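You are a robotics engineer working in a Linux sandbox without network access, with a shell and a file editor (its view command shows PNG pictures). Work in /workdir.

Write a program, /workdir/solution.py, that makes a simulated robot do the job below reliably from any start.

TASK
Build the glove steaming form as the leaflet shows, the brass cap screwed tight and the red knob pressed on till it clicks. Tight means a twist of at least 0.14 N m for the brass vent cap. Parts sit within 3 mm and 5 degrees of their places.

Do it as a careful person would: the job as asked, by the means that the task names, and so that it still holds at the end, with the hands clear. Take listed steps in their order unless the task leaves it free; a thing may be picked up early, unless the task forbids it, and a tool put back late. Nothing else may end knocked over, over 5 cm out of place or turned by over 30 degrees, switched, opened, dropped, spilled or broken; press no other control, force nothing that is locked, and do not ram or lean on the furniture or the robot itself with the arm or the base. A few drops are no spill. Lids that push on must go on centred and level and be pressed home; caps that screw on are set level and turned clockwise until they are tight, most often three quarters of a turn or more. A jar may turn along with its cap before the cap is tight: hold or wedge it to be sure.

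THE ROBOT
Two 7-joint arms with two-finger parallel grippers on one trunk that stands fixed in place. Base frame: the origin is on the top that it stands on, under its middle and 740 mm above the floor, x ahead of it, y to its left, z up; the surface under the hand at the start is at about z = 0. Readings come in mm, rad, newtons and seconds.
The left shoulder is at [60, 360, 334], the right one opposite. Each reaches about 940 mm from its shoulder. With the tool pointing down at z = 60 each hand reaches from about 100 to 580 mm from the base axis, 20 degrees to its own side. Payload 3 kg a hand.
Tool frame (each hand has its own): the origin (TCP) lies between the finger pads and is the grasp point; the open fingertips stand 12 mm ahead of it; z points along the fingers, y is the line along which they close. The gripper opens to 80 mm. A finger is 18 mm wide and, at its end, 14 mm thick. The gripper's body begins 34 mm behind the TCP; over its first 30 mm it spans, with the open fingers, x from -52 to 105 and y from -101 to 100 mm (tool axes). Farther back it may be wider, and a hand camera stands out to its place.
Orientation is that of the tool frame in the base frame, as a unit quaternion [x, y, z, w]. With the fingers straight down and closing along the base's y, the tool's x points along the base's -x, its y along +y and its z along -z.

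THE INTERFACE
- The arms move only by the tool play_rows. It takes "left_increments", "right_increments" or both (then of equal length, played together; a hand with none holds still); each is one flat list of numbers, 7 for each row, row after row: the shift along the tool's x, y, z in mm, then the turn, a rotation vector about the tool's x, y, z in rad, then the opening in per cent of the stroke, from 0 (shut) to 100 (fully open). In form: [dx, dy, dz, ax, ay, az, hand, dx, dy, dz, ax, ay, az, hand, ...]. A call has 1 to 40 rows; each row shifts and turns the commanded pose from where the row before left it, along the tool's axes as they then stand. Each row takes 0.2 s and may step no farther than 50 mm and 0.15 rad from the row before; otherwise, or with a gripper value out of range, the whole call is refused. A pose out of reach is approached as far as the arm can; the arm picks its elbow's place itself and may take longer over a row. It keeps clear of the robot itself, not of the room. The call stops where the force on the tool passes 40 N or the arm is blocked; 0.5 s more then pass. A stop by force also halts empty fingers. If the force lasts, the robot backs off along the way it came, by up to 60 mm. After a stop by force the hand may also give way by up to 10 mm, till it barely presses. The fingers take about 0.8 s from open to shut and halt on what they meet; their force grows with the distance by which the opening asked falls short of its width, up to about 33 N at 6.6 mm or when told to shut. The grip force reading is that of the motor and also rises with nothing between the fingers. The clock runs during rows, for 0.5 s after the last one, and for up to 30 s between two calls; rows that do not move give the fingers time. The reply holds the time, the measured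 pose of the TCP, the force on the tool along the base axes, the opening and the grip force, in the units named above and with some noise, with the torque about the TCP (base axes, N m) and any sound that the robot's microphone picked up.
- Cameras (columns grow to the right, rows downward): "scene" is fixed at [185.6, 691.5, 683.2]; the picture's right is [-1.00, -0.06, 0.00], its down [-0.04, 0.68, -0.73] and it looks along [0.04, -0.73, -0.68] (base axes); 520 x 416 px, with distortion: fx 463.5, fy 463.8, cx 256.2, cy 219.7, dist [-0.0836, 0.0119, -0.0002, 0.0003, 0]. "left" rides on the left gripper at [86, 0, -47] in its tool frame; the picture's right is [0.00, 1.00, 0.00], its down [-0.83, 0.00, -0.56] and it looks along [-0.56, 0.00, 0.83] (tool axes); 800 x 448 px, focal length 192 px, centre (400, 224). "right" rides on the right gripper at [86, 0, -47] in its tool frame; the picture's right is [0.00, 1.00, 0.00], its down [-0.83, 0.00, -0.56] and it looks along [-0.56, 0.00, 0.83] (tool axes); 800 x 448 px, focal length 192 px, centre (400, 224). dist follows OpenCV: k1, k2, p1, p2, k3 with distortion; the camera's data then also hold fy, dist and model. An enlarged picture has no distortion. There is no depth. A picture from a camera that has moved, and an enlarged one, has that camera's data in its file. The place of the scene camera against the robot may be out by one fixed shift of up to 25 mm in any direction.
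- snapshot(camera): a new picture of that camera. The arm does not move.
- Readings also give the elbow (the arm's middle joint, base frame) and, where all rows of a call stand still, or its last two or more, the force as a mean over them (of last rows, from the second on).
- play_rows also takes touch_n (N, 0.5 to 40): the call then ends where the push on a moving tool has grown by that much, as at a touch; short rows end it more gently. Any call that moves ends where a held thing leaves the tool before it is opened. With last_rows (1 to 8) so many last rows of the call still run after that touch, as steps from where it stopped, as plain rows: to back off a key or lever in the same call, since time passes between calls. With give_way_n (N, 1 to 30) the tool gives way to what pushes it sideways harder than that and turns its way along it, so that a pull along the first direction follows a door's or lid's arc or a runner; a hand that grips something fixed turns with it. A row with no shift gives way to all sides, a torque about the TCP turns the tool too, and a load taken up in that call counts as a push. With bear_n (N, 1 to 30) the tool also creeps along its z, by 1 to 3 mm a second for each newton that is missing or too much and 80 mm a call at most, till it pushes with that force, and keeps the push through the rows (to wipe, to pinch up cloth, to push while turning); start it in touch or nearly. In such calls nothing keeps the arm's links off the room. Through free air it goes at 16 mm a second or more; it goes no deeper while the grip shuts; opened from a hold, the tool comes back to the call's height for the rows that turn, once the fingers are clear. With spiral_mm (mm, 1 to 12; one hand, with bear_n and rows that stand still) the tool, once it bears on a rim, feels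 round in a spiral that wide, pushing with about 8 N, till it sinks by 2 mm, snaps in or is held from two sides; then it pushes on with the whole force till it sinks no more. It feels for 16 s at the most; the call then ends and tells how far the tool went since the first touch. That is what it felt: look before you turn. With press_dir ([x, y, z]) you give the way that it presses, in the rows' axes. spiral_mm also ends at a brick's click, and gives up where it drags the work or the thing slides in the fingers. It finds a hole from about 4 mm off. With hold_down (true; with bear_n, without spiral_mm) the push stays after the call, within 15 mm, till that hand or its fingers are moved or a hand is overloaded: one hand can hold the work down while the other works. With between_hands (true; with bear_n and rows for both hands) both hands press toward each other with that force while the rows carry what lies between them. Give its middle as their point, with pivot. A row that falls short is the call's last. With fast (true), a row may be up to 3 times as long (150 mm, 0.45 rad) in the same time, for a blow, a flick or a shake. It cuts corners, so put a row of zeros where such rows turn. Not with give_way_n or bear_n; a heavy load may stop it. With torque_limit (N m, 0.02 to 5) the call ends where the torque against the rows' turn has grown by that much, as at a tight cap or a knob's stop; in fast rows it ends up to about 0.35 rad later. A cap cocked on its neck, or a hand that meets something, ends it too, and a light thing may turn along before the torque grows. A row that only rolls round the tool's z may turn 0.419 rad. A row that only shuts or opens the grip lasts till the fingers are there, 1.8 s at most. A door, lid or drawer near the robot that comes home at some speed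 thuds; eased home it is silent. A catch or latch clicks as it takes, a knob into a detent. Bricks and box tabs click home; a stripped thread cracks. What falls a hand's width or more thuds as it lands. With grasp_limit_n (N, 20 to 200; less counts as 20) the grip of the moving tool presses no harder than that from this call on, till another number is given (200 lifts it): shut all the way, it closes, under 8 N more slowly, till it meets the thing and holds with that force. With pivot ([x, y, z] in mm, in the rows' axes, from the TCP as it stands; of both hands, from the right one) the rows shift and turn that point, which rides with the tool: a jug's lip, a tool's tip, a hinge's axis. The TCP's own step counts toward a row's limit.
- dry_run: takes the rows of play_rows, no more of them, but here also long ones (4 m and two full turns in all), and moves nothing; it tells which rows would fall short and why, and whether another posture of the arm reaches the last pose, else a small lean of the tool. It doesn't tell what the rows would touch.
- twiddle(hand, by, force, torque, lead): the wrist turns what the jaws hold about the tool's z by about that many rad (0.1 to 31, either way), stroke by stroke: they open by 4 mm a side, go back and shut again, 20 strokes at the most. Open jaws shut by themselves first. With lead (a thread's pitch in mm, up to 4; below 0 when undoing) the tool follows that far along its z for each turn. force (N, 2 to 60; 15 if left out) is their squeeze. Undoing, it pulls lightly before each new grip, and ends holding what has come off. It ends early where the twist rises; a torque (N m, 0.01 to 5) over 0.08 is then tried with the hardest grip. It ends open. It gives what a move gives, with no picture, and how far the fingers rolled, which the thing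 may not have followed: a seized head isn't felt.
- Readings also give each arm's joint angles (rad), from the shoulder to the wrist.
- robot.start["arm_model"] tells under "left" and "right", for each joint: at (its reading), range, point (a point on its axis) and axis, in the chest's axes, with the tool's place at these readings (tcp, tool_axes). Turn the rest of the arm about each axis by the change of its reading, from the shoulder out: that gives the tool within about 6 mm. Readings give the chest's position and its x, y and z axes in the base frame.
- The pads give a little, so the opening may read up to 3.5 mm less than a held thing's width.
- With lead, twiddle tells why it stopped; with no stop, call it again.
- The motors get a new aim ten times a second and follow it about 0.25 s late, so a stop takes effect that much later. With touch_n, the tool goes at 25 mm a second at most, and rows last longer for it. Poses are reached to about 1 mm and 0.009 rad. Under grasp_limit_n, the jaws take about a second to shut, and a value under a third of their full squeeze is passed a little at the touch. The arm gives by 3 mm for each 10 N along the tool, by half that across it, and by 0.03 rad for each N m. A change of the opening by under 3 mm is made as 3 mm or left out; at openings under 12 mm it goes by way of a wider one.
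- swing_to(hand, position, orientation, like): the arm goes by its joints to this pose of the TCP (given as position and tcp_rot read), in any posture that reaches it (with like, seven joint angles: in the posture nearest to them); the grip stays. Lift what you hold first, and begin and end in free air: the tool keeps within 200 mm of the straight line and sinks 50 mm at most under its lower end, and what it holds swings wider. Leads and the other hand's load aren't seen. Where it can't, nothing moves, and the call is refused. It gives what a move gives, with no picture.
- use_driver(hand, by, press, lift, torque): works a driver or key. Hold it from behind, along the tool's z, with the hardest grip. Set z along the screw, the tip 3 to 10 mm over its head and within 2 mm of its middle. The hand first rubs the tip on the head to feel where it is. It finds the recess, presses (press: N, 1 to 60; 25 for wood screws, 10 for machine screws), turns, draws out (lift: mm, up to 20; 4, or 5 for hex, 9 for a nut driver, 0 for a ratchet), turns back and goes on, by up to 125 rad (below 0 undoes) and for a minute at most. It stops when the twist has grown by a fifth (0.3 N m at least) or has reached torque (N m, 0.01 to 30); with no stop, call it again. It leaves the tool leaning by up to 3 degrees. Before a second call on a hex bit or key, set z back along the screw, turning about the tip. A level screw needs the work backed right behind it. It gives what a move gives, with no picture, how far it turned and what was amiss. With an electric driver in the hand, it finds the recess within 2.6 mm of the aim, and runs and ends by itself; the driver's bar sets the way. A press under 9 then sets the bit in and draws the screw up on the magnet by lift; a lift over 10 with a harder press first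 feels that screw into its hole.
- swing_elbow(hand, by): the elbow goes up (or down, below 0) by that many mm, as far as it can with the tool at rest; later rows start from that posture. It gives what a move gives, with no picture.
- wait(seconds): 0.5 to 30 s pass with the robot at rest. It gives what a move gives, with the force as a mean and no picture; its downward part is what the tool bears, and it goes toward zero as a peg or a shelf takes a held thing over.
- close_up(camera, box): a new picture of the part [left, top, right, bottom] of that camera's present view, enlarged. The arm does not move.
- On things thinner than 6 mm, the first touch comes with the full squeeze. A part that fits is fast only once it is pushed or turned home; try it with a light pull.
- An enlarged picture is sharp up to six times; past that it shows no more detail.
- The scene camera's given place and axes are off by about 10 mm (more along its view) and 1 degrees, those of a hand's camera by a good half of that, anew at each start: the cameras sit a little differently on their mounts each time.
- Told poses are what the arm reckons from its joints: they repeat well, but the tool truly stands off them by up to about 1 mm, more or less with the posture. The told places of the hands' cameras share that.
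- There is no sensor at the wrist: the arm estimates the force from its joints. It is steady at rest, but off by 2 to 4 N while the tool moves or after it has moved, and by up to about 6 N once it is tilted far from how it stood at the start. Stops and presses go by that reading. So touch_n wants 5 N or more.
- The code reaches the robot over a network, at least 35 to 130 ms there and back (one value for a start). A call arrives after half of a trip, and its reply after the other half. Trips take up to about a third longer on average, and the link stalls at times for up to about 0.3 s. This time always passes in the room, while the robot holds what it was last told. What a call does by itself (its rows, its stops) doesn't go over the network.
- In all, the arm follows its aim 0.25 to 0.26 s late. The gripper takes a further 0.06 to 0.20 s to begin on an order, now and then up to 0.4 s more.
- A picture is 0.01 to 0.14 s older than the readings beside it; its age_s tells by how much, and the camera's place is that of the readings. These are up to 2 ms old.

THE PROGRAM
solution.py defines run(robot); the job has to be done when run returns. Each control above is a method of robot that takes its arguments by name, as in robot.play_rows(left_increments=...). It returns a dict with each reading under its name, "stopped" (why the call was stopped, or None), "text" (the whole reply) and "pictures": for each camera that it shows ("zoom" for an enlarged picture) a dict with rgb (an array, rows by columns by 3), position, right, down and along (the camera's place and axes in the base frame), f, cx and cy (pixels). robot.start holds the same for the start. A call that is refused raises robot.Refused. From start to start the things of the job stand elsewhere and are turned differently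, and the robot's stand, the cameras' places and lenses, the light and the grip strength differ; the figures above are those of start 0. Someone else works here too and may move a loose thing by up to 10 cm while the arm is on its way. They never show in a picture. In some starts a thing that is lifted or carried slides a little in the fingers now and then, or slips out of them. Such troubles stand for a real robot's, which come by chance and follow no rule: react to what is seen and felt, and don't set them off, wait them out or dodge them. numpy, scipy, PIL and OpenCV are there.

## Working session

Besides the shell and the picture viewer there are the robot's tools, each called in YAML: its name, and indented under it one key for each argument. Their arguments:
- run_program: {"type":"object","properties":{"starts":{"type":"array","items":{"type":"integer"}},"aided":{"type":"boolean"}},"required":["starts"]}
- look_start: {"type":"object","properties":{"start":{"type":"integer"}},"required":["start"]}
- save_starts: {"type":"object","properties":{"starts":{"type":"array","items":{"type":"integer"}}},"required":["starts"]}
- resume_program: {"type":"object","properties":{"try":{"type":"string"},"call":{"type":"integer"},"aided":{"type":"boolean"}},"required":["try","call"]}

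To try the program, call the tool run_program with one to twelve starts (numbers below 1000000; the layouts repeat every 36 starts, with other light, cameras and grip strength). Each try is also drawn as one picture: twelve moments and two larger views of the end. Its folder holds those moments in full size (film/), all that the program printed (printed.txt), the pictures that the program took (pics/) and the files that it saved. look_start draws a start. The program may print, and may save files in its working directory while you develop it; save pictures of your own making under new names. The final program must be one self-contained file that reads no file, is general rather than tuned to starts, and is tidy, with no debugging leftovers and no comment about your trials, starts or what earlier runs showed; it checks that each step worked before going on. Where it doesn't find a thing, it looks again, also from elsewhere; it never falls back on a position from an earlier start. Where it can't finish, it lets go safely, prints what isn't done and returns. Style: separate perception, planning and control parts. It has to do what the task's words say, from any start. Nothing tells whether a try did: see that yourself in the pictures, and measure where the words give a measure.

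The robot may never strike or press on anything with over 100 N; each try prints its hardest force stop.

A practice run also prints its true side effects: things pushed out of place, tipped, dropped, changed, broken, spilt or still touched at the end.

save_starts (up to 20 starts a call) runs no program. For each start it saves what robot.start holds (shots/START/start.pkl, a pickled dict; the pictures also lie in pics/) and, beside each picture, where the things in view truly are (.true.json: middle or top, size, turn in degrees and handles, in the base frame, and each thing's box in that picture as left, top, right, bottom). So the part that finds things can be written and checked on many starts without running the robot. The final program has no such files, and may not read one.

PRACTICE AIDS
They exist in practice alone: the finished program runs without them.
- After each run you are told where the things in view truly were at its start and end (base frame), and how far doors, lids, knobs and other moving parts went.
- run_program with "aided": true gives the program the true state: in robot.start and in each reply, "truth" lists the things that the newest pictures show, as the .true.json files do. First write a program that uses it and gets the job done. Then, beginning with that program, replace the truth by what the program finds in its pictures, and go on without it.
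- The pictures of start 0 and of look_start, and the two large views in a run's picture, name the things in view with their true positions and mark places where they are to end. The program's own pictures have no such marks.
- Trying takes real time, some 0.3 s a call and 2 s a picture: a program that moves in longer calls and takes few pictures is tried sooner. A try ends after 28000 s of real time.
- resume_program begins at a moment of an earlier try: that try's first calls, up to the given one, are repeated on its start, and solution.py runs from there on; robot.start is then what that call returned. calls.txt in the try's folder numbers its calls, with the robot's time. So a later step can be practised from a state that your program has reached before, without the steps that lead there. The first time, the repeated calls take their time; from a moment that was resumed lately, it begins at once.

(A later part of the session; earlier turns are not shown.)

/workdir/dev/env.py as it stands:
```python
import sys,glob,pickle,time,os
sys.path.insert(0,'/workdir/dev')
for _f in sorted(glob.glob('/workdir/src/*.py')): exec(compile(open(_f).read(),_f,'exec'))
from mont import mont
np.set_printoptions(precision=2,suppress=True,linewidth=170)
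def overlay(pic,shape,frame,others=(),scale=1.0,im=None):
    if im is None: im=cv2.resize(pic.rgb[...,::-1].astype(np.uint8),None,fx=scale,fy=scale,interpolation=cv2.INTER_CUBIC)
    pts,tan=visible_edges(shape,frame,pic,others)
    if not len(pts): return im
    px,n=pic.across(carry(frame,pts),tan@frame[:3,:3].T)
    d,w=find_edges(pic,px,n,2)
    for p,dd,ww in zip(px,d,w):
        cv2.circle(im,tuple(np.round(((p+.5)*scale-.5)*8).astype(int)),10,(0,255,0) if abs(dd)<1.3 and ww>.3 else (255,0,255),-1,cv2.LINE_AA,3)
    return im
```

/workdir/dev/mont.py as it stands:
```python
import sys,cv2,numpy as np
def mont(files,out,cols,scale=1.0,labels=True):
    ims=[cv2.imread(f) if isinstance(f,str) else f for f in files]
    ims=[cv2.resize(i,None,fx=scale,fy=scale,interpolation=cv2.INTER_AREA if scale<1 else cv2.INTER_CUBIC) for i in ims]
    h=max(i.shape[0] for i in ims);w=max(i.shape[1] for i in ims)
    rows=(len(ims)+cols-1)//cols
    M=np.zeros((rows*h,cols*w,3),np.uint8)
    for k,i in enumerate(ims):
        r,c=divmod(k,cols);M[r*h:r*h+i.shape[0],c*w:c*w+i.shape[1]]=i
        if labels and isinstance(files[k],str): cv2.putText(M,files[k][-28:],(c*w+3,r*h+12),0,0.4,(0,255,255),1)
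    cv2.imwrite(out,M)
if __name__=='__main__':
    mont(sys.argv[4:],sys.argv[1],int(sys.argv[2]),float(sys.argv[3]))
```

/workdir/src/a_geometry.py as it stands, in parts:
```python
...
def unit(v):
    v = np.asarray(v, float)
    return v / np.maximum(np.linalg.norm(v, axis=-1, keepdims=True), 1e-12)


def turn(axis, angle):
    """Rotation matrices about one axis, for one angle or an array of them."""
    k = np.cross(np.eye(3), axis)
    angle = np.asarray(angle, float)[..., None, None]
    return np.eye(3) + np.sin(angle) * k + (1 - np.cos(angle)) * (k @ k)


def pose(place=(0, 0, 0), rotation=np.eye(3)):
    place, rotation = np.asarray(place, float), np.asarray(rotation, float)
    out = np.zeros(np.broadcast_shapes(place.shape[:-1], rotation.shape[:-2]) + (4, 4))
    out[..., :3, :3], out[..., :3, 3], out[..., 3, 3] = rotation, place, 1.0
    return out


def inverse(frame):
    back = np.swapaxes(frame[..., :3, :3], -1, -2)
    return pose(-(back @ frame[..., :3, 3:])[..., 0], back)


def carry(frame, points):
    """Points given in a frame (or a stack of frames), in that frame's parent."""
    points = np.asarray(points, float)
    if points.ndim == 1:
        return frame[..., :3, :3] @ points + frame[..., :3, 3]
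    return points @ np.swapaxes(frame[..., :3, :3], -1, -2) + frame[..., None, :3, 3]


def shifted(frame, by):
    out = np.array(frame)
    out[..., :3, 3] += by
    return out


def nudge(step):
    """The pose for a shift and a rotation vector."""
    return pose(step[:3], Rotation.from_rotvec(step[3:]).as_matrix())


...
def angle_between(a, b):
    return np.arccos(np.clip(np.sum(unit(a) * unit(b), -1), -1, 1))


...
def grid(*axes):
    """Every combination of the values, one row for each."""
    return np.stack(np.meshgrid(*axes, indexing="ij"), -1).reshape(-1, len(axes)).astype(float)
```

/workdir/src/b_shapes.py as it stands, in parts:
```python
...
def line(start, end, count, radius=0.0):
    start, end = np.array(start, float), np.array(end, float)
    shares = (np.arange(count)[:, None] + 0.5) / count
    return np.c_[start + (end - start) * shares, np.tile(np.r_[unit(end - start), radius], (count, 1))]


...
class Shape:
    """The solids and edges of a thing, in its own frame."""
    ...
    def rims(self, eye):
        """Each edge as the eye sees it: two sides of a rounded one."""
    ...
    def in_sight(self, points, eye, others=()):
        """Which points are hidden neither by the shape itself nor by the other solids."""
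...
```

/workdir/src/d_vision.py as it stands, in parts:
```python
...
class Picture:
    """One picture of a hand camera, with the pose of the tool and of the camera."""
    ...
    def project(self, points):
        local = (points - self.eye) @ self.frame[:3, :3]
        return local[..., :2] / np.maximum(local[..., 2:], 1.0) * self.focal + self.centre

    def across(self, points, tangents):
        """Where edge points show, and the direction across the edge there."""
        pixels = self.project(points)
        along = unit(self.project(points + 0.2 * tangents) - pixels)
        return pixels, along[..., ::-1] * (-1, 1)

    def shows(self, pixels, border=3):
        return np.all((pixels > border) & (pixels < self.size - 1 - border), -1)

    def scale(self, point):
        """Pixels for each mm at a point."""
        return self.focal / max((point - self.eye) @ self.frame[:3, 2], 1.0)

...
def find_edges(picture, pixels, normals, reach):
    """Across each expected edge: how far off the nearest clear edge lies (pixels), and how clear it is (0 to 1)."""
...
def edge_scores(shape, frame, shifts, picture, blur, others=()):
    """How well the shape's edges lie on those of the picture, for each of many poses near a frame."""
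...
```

View /workdir/dev/m.png

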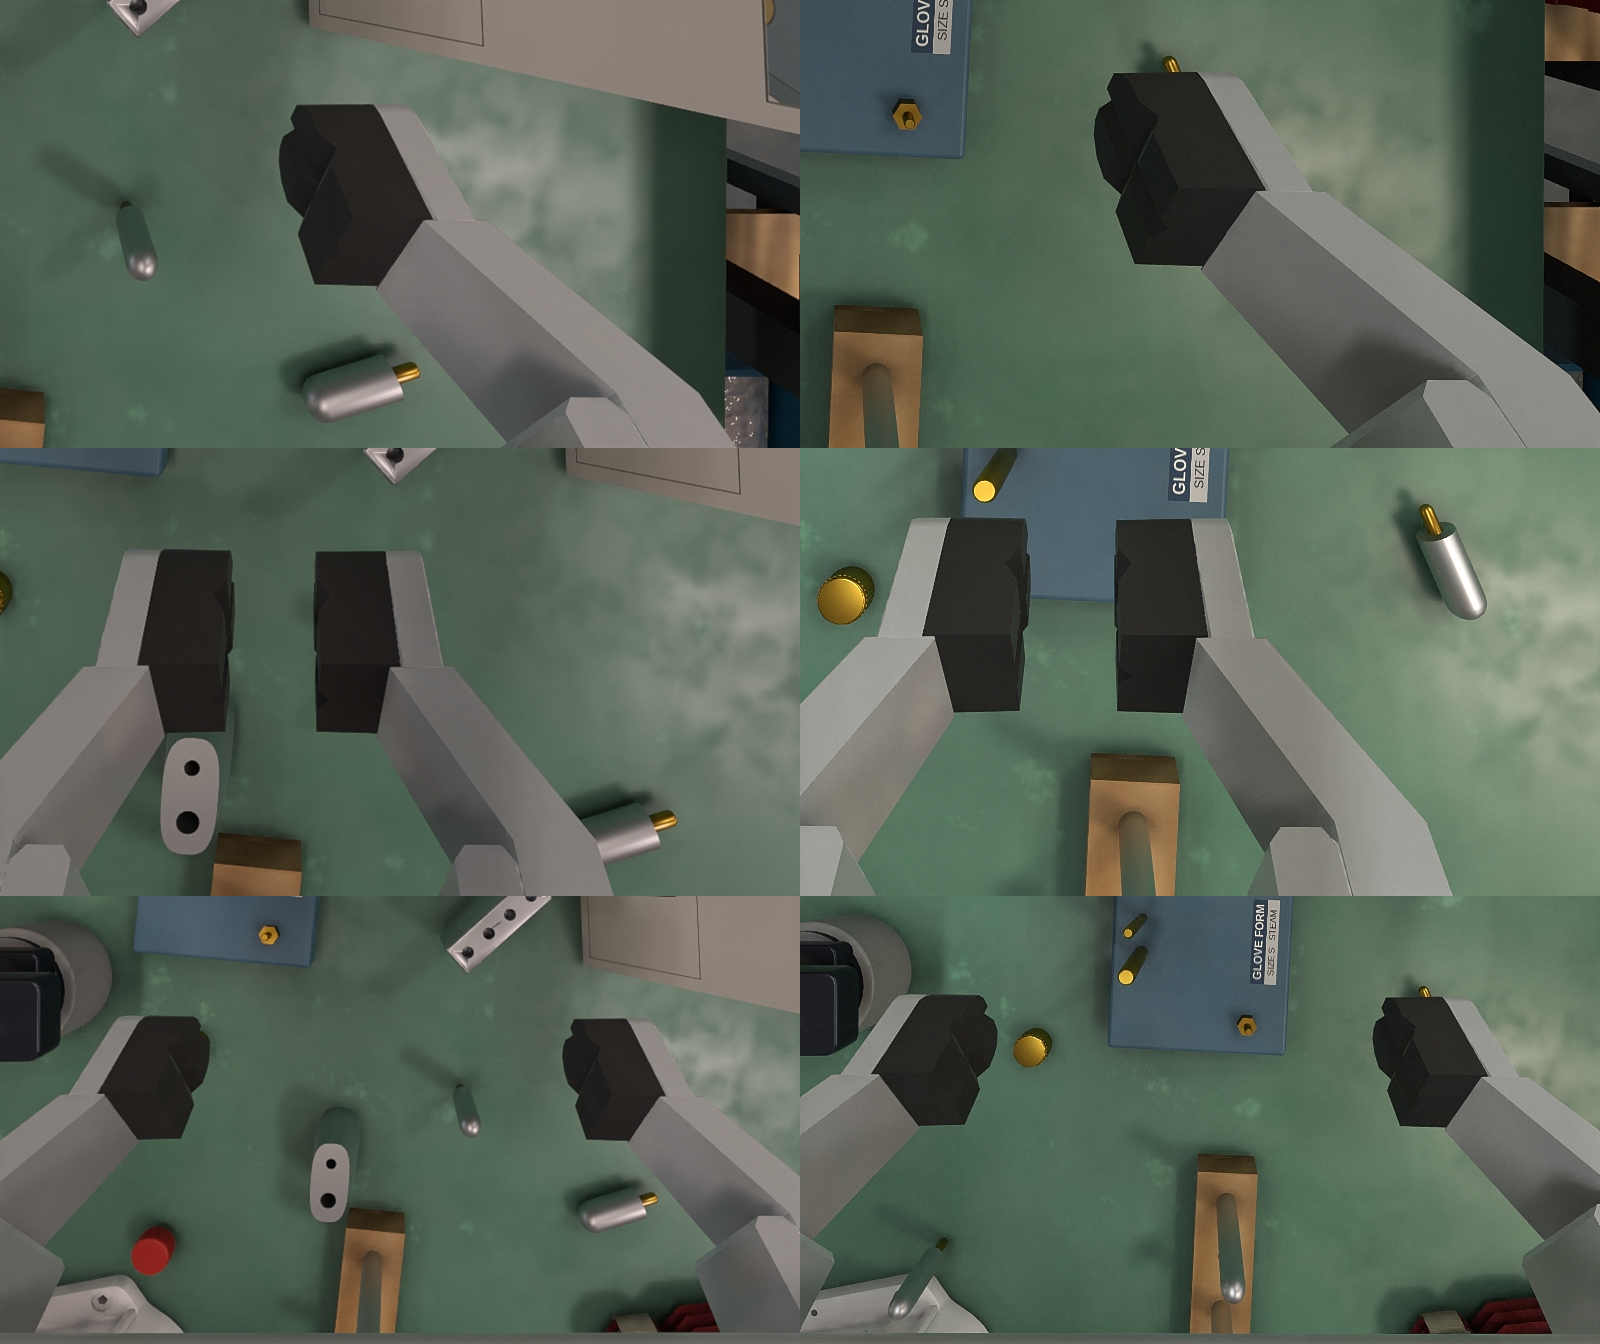

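```bash
cd /workdir; cat > dev/bundle.py <<'E'
exec(open('/workdir/dev/env.py').read())
import scipy.sparse as sp, scipy.sparse.linalg as spl
class Bundle:
    """P: name -> value ; S: name -> prior sigma; obs: list of dict(pic, fn(P)->(shape,frame,camframe), keys)"""
    def __init__(s): s.P={};s.P0={};s.S={};s.obs=[]
    def var(s,k,v,sig):
        if k in s.P: return
        s.P[k]=np.atleast_1d(np.array(v,float));s.P0[k]=s.P[k].copy();s.S[k]=np.broadcast_to(np.array(sig,float),s.P[k].shape)
    def add(s,pic,fn,keys,tag=''): s.obs.append(dict(pic=pic,fn=fn,keys=keys,tag=tag))
    def step(s,reach,free=None,sig=0.5):
        names=[k for k in s.P if free is None or free(k)];off={};n=0
        for k in names: off[k]=n;n+=len(s.P[k])
        J=[];r=[];W=[];ids=[]
        for oi,o in enumerate(s.obs):
            pic=o['pic']
            def pts():
                sh,fr,cam=o['fn'](s.P);pic.frame=cam
                p,t=sh.rims(carry(inverse(fr),pic.eye));return sh,fr,p,t
            sh,fr,p,t=pts();eye=carry(inverse(fr),pic.eye)
            keep=pic.shows(pic.project(carry(fr,p)))&(angle_between(t,eye-p)%np.pi>0.1)
            keep[keep]=sh.in_sight(p[keep],eye)
            if keep.sum()<3: continue
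            px,nn=pic.across(carry(fr,p[keep]),t[keep]@fr[:3,:3].T)
            d,w=find_edges(pic,px,nn,reach)
            j=np.zeros((len(d),n))
            for k in o['keys']:
                if k not in off: continue
                for i in range(len(s.P[k])):
                    if s.S[k][i]==0: continue
                    e=1e-4;s.P[k][i]+=e;_,f2,p2,_=pts();j[:,off[k]+i]=np.sum((pic.project(carry(f2,p2[keep]))-px)*nn,1)/e;s.P[k][i]-=e
            pts()
            J.append(sp.csr_matrix(j));r.append(d);W.append(w);ids.append(np.full(len(d),oi));o['idx']=np.flatnonzero(keep)
        J=sp.vstack(J).tocsr();r=np.concatenate(r);W=np.concatenate(W);ids=np.concatenate(ids)
        S=np.maximum(np.concatenate([s.S[k] for k in names]),1e-7);drift=np.concatenate([s.P[k]-s.P0[k] for k in names])
        x=np.zeros(n)
        for wd in np.geomspace(reach,max(.5,reach/4),6):
            tr=W/(1+((r-J@x)/wd)**2)**2/sig**2
            A=(J.T@sp.diags(tr)@J).toarray()+np.diag(S**-2);x=np.linalg.solve(A,J.T@(tr*r)-drift/S**2)
        for k in names: s.P[k]+=x[off[k]:off[k]+len(s.P[k])]
        C=np.sqrt(np.diag(np.linalg.inv(A)));s.sd={k:C[off[k]:off[k]+len(s.P[k])] for k in names}
        left=r-J@x;good=(np.abs(left)<1.3)&(W>.3)
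        for oi,o in enumerate(s.obs): o['left']=left[ids==oi];o['w']=W[ids==oi];o['share']=good[ids==oi].mean() if (ids==oi).any() else 0
        return good.mean(),np.sqrt(np.mean(left[good]**2))
    def show(s,i,scale=1):
        o=s.obs[i];sh,fr,cam=o['fn'](s.P);o['pic'].frame=cam
        return overlay(o['pic'],sh,fr,scale=scale)
RUNS=['009_start12','010_start8','010_start16','010_start52']
LOGS={r:pickle.load(open(f'/workdir/runs/{r}/log.pkl','rb')) for r in RUNS}
FING=dict(tip=[7.6,10.15],seam=[8.7,9.5],back=[8.7,14.3],far=[-8.75,-5.7],root=[8.05,-6.05],inner=[0,-5.7],so=[8.75,15.5,-6,10.2,25.4,-22.5],sf=[-8.8,8.1,-6.1,-10,16.7,-21.5],sn=[8.9,8.05,-6.05,10,17.6,-22.4])
def jaws(P,w):
    g=lambda k:P[k]
    seg=lambda v,n:line(v[:3]+(v[3:]-v[:3])*.08,v[:3]+(v[3:]-v[:3])*.85,n)
    E=[line((g('tip')[0],1,g('tip')[1]),(g('tip')[0],13.5,g('tip')[1]),14),line((*g('seam'),-5),(*g('seam'),6),10),line((*g('back'),-5),(*g('back'),6),10),
       line((g('far')[0],.5,g('far')[1]),(g('far')[0],7.5,g('far')[1]),10),line((-8,*g('root')),(8,*g('root')),12),line((-8.3,*g('inner')),(-3.8,*g('inner')),5),
       seg(g('so'),14),seg(g('sf'),12)]
    E=np.vstack(E);E[:,1]+=w/2
    return Shape([],[E,E*[1,-1,1,1,-1,1,1]])
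E
cat > dev/t_cal.py <<'E'
exec(open('/workdir/dev/bundle.py').read())
B=Bundle()
for k,v in FING.items(): B.var(k,v,0.15)
for r in RUNS:
  for h in HANDS:
    L=[e for e in LOGS[r][0] if e['hand']==h and e['name'] in('finger-1','finger1','both')]
    if not L: continue
    both=[e for e in L if e['name']=='both']
    pics=[Picture(e['pic'],MOUNT) for e in (both or L[:2])];w=(both or L)[0]['width']
    sh=jaws({k:np.array(v) for k,v in FING.items()},w)
    t=time.time()
    G=grid(np.arange(-14,14.1,1),np.arange(-14,14.1,1),np.arange(-15,15.1,2.5))
    tool=pics[0].tool
    fr=shifted(np.repeat(tool[None],len(G),0),-G@pics[0].frame[:3,:3].T)
    sc=sum(edge_scores(sh,tool,fr,p,2.5) for p in pics);b=G[sc.argmax()]
    print(r,h,b,sc.max(),time.time()-t,[round(e['width'],1) for e in L])
    key=f'M{r}{h}';B.var(key,np.r_[b,0,0,0],[20]*3+[.05]*3)
    for e in L:
        pic=Picture(e['pic'],MOUNT);wk=f'w{r}{h}{round(e["width"])}';B.var(wk,[0,0],[.1,.1])
        B.add(pic,lambda P,e=e,key=key,wk=wk:(jaws(P,e['width']+P[wk][0]),pose([0,P[wk][1],0]),MOUNT@nudge(P[key])),list(FING)+[key,wk],r+h+e['name'])
for reach in (10,6,4): print(B.step(reach,lambda k:k[0]=='M'))
for reach in (3,2,2,2): print(B.step(reach))
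for k in B.P: print(k,B.P[k]*([1,1,1,57.3,57.3,57.3] if k[0]=='M' else 1),B.sd[k]*([1,1,1,57.3,57.3,57.3] if k[0]=='M' else 1))
pickle.dump(B.P,open('dev/cal.pkl','wb'))
mont([B.show(i) for i in (1,5,6,15,19,20)],'dev/m.png',2)
E
python3 dev/t_cal.py
```

```text
009_start12 left [ 0.   2.  -7.5] 0.8993119108514598 0.2020573616027832 [80.0, 80.0, 60.0, 60.0, 40.0, 40.0, 20.0, 20.0, 6.0, 6.0, 79.6]
009_start12 right [-3. -7.  0.] 0.9441498409648474 0.1838061809539795 [80.0, 80.0, 60.0, 60.0, 40.0, 40.0, 20.0, 20.0, 6.0, 6.0, 80.0]
010_start8 left [ 3.  -1.   2.5] 0.8440767694915572 0.17443180084228516 [80.0, 80.0, 43.9, 43.9, 12.0, 12.0, 79.8]
010_start8 right [-2.  -6.  -2.5] 0.976889022623014 0.14437413215637207 [80.0, 80.0, 43.9, 43.9, 12.0, 12.0, 79.8]
010_start16 left [ 3.  6. 10.] 0.8750829338801805 0.1420431137084961 [79.9, 79.9, 43.9, 43.9, 11.9, 11.9, 79.9]
010_start16 right [-2. -9.  0.] 0.7992723109816243 0.14062857627868652 [79.9, 79.9, 43.9, 43.9, 11.9, 11.9, 79.9]
010_start52 left [-6.  0. 10.] 0.8555555717574814 0.13248085975646973 [80.1, 80.1, 44.0, 44.0, 12.1, 12.1, 80.1]
010_start52 right [ 4.   3.  -2.5] 1.0789786808824895 0.13236355781555176 [80.1, 80.1, 44.0, 44.0, 12.1, 12.1, 80.1]
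(np.float64(0.8011215440792906), np.float64(0.5843254237601906))
(np.float64(0.8283407137275333), np.float64(0.5639053276693019))
(np.float64(0.83125), np.float64(0.554932709515088))
(np.float64(0.954296875), np.float64(0.35641697802435474))
(np.float64(0.9678594664931686), np.float64(0.3620913803204804))
(np.float64(0.9670787247885492), np.float64(0.36110700655971384))
(np.float64(0.9665669311825159), np.float64(0.35988196283773216))
tip [ 7.56 10.48] [0.09 0.08]
seam [8.82 9.46] [0.06 0.02]
back [ 8.74 14.39] [0.06 0.03]
far [-8.79 -5.73] [0.09 0.07]
root [ 8.02 -6.2 ] [0.02 0.07]
inner [-0.03 -5.72] [0.02 0.07]
so [  8.89  15.51  -5.98  10.38  25.13 -22.64] [0.06 0.08 0.13 0.07 0.08 0.13]
sf [ -8.96   7.98  -6.16 -10.24  16.76 -21.44] [0.07 0.08 0.13 0.07 0.08 0.13]
sn [  8.9    8.05  -6.05  10.    17.6  -22.4 ] [0.15 0.15 0.15 0.15 0.15 0.15]
M009_start12left [ 0.01  2.24 -8.32  0.06  0.57  0.8 ] [0.08 0.09 0.11 0.04 0.03 0.02]
w009_start12left80 [-0.    0.02] [0.05 0.05]
w009_start12left60 [-0.01  0.01] [0.04 0.05]
w009_start12left40 [-0.01 -0.01] [0.03 0.05]
w009_start12left20 [-0.   -0.01] [0.03 0.05]
w009_start12left6 [-0.   -0.01] [0.03 0.05]
M009_start12right [-2.67 -6.45 -1.26  0.46  0.02  0.45] [0.07 0.09 0.11 0.04 0.03 0.02]
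w009_start12right80 [-0.05 -0.02] [0.04 0.05]
w009_start12right60 [-0.04 -0.01] [0.03 0.05]
w009_start12right40 [-0.04  0.01] [0.03 0.05]
w009_start12right20 [-0.01  0.01] [0.03 0.05]
w009_start12right6 [-0.01  0.01] [0.03 0.05]
M010_start8left [ 2.14 -0.76  3.4  -0.17  0.37 -0.42] [0.1  0.09 0.1  0.04 0.04 0.02]
w010_start8left80 [ 0.05 -0.01] [0.05 0.06]
w010_start8left44 [ 0.08 -0.  ] [0.03 0.06]
w010_start8left12 [-0.02  0.01] [0.03 0.06]
M010_start8right [-1.2  -6.12 -1.97  0.09 -0.08  0.32] [0.11 0.09 0.11 0.05 0.04 0.02]
w010_start8right80 [-0.11 -0.02] [0.05 0.06]
w010_start8right44 [0.02 0.  ] [0.03 0.06]
w010_start8right12 [-0.04  0.02] [0.03 0.06]
M010_start16left [ 2.76  5.58  9.18 -0.16  0.13 -0.28] [0.09 0.08 0.1  0.04 0.04 0.02]
w010_start16left80 [ 0.09 -0.  ] [0.05 0.06]
w010_start16left44 [0.09 0.  ] [0.03 0.06]
w010_start16left12 [0.1 0. ] [0.03 0.06]
M010_start16right [-0.38 -7.43  0.39  0.73  0.01  0.77] [0.1  0.09 0.11 0.05 0.04 0.02]
w010_start16right80 [-0.03 -0.03] [0.05 0.06]
w010_start16right44 [0.02 0.01] [0.03 0.06]
w010_start16right12 [0.07 0.03] [0.03 0.06]
M010_start52left [-5.8   0.43  9.49  0.02 -0.47 -0.36] [0.09 0.08 0.1  0.04 0.04 0.02]
w010_start52left80 [-0.05  0.03] [0.05 0.06]
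w010_start52left44 [ 0.01 -0.01] [0.03 0.06]
w010_start52left12 [-0.12 -0.02] [0.03 0.06]
M010_start52right [ 3.56  3.35 -2.38  0.04 -0.01 -0.39] [0.11 0.09 0.1  0.05 0.04 0.02]
w010_start52right80 [-0.01 -0.01] [0.05 0.06]
w010_start52right44 [0.03 0.01] [0.03 0.06]
w010_start52right12 [-0.08  0.01] [0.03 0.06]
```

View /workdir/dev/m.png

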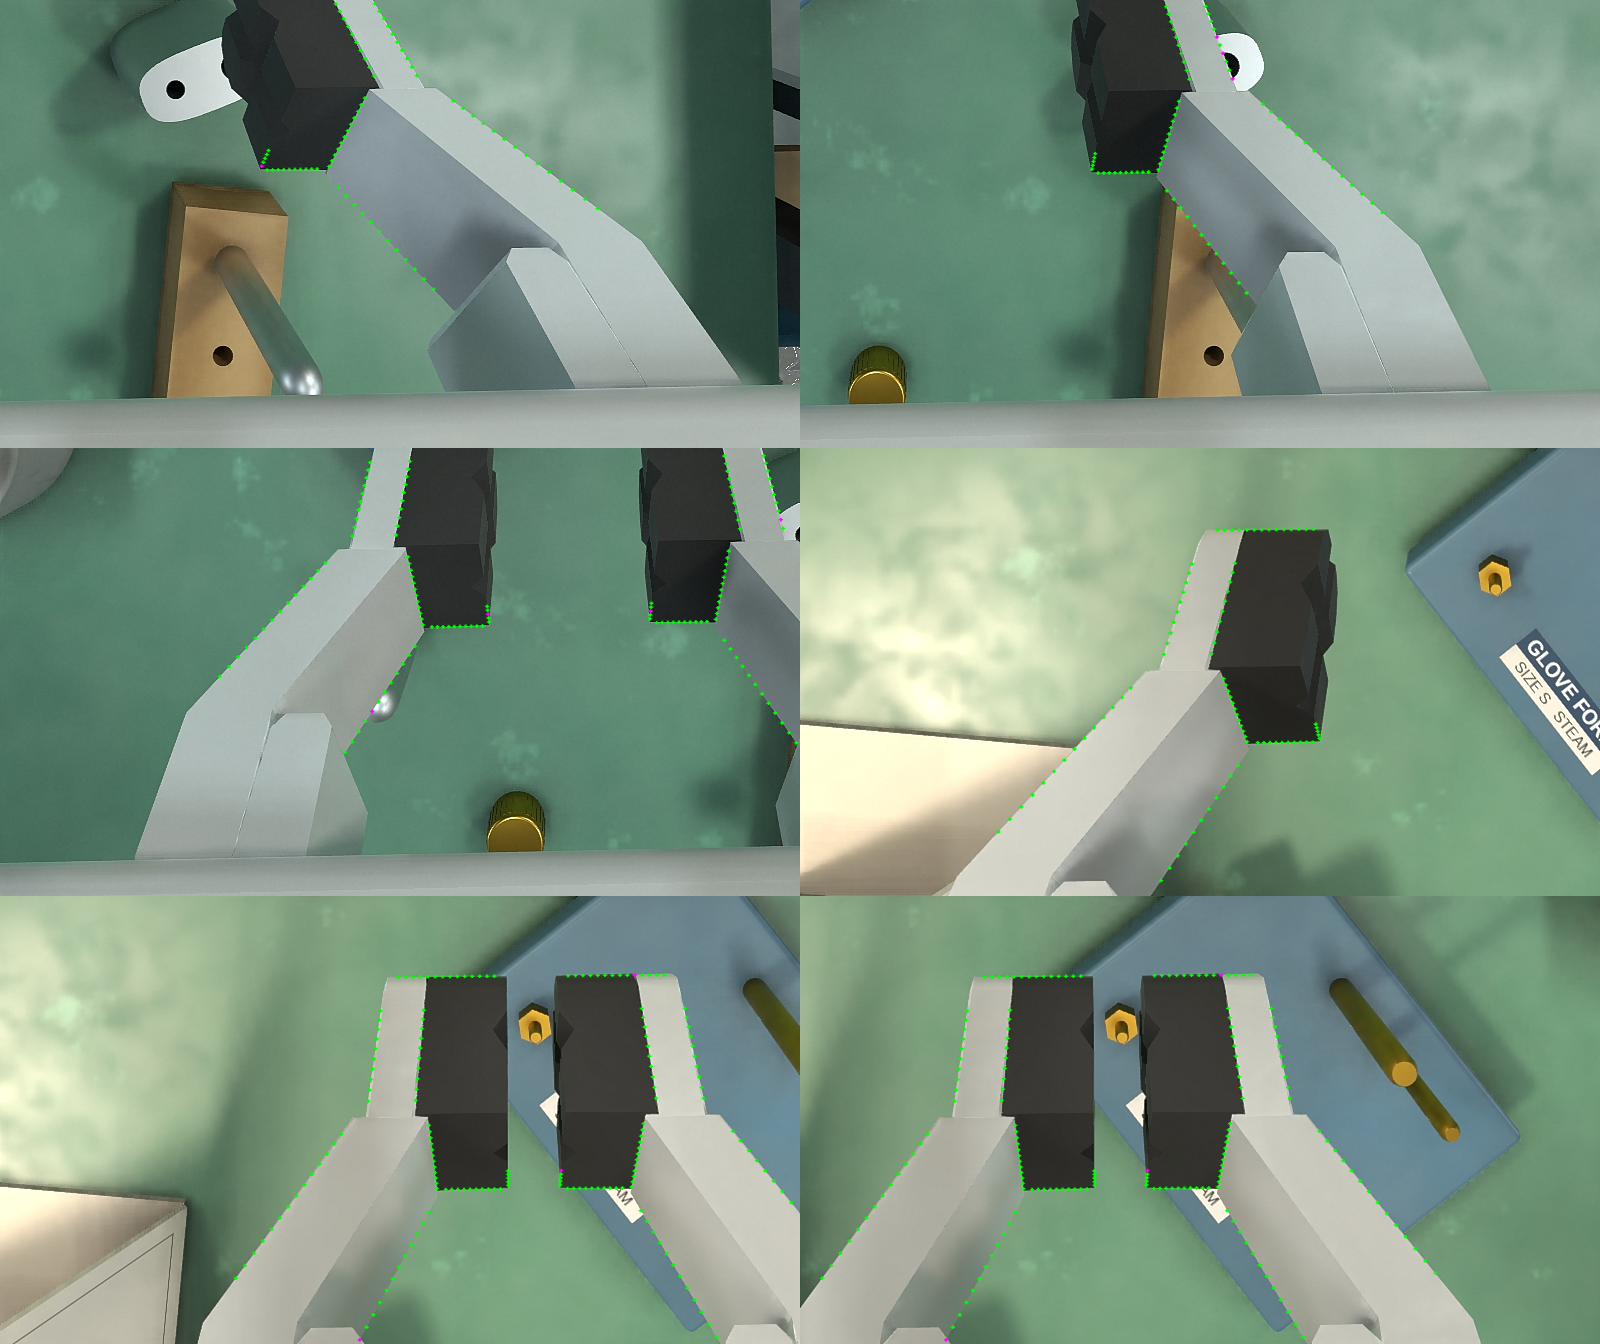

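```bash
cd /workdir; cat >> dev/bundle.py <<'E'
CAL=pickle.load(open('/workdir/dev/cal.pkl','rb')) if os.path.exists('/workdir/dev/cal.pkl') else {}
def pics_of(r,name): return [(e,Picture(e['pic'],MOUNT@nudge(CAL[f'M{r}{e["hand"]}']))) for e in LOGS[r][0] if e['name']==name]
def true_frame(r,name,i=0):
    t=[t for t in LOGS[r][1] if t['name']==name][i]
    return pose([*t['centre'][:2],0],turn(Z,np.radians(t['yaw'])))
def ortho(pic,frame,u,v,o,ru,rv,k=4):
    a=np.arange(ru[0],ru[1],1/k);b=np.arange(rv[1],rv[0],-1/k)
    P=np.array(o)+a[None,:,None]*np.array(u)+b[:,None,None]*np.array(v)
    px=pic.project(carry(frame,P.reshape(-1,3))).reshape(len(b),len(a),2).astype(np.float32)
    im=cv2.remap(pic.rgb[...,::-1].astype(np.uint8),px,None,cv2.INTER_CUBIC)
    for t in range(int(np.ceil(ru[0]/10))*10,int(ru[1]),10):
        x=int((t-ru[0])*k);cv2.line(im,(x,0),(x,8),(0,255,255));cv2.putText(im,str(t),(x-8,20),0,.3,(0,255,255))
        for w in range(int(np.ceil(rv[0]/10))*10,int(rv[1]),10):
            y=int((rv[1]-w)*k);cv2.drawMarker(im,(x,y),(0,255,255),0,3);cv2.putText(im,str(w),(0,y+3),0,.3,(0,255,255))
    return im
E
cat > dev/t0.py <<'E'
exec(open('/workdir/dev/bundle.py').read())
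ims=[]
for r,i in (('010_start8',0),('010_start16',0),('010_start52',0),('009_start12',0)):
    e,p=pics_of(r,'base')[i]
    ims.append(ortho(p,true_frame(r,'glove form base'),X,Y,[0,0,22],(-100,100),(-80,80)))
mont(ims,'dev/m.png',2)
E
python3 dev/t0.py
```

```text
(no output)
```

View /workdir/dev/m.png

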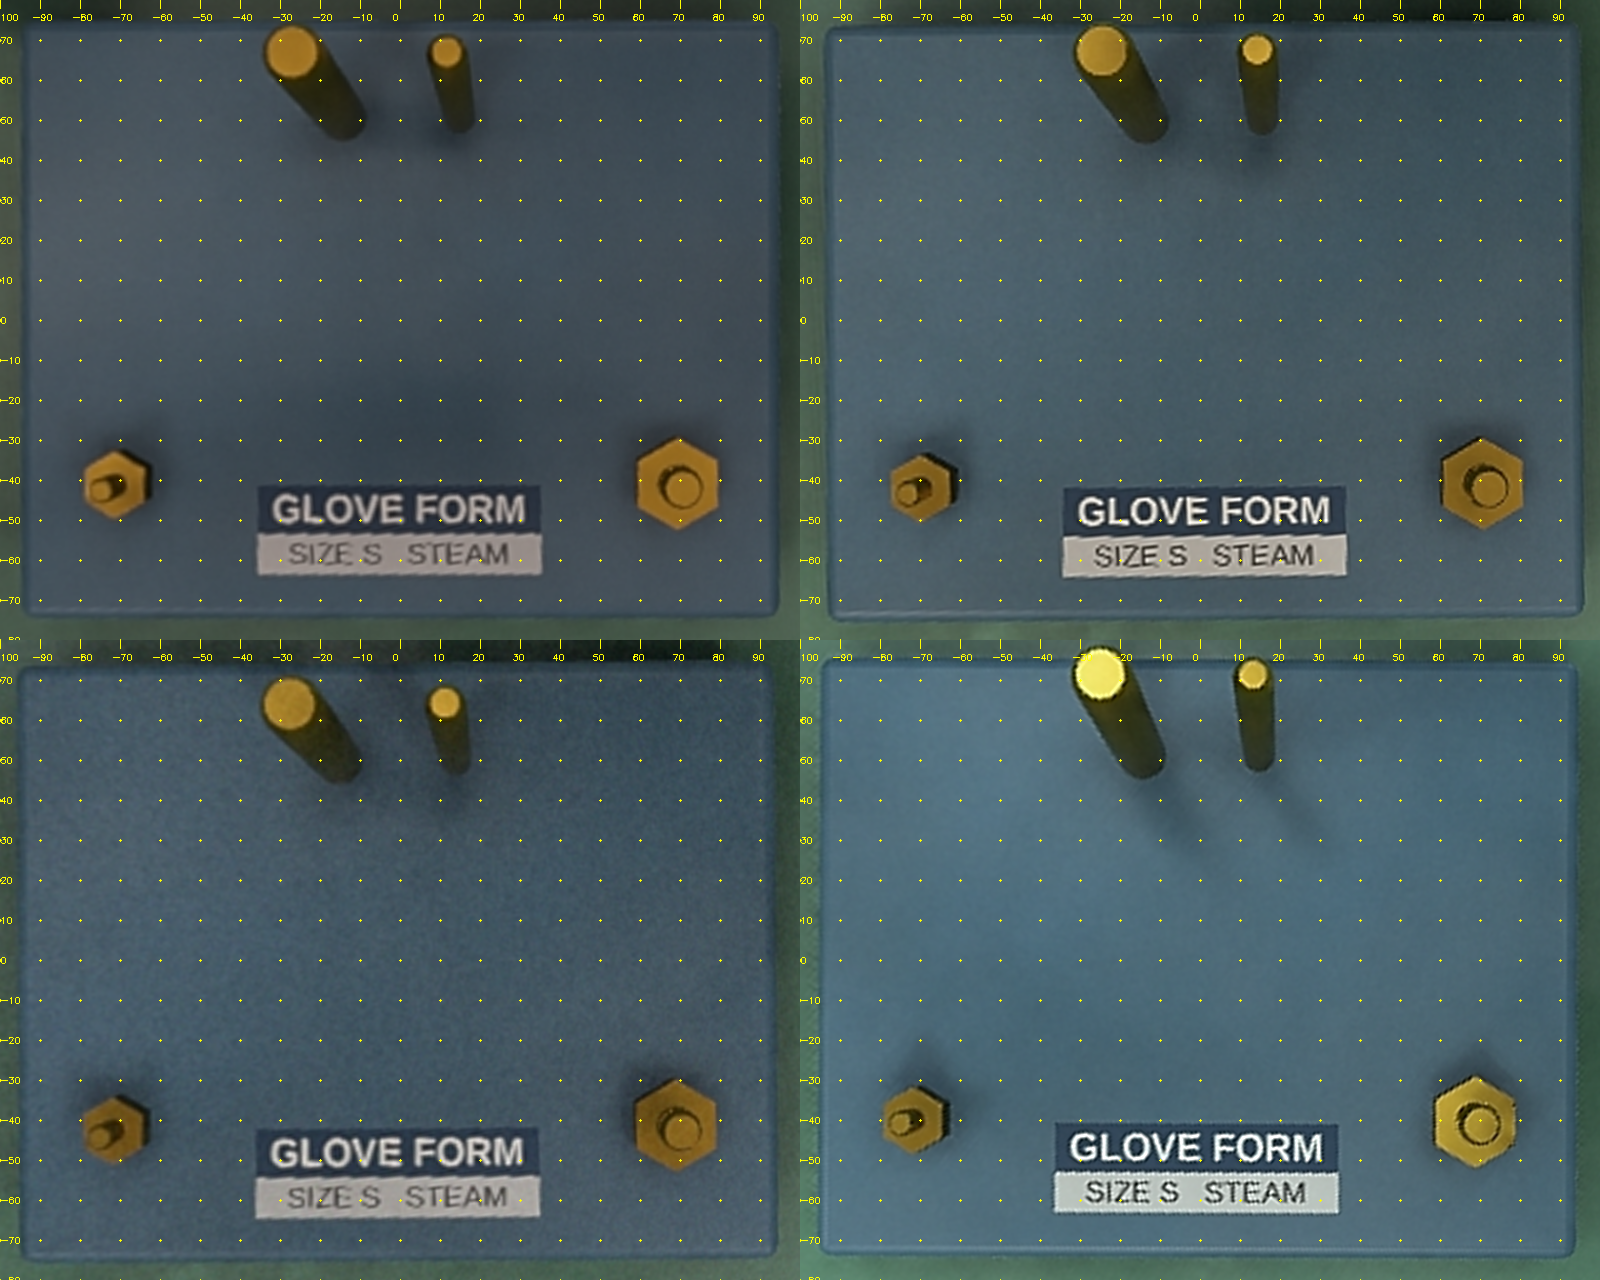

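```bash
cd /workdir; cat > dev/t0.py <<'E'
exec(open('/workdir/dev/bundle.py').read())
C=[]
for r in RUNS:
  for e,p in pics_of(r,'base'):
    F=true_frame(r,'glove form base')
    for x in (-68,68):
        c=carry(F,[x,-40,30]);d=p.eye-c
        if p.shows(p.project(c),30): C.append((x,np.degrees(np.arcsin(unit(d)[2])),p,F,c,d))
ims=[]
for x in(-68,68):
  for _,el,p,F,c,d in sorted([k for k in C if k[0]==x],key=lambda k:k[1])[:4]:
    print(x,el,p.scale(c))
    u=unit(np.cross(Z,d));ims.append(ortho(p,pose(c*[1,1,0]),u,Z,[0,0,0],(-20,20),(5,60),10))
mont(ims,'dev/m.png',4)
E
python3 dev/t0.py; ls runs/005_start2
```

```text
-68 38.204494844285406 1.2862466362558571
-68 39.03666691112904 1.277466658975781
-68 39.625483658506155 1.1965373443120255
-68 42.64123227664956 1.312560404645024
68 35.234798181149266 1.1754119400282244
68 37.351885506978654 1.2691319447211118
68 37.67835744632823 1.264816212968555
68 38.82982462743689 1.256034663211049
calls.txt
film
film.png
log.pkl
pics
printed.txt
solution.py
v01_cuff.png
v02_cuff.png
v03_palm.png
v04_palm.png
v05_thumb.png
v06_knob.png
v07_cap.png
v08_short.png
v09_rack.png
v10_base.png
v11_vent.png
v12_valve.png
v13_posts.png
```

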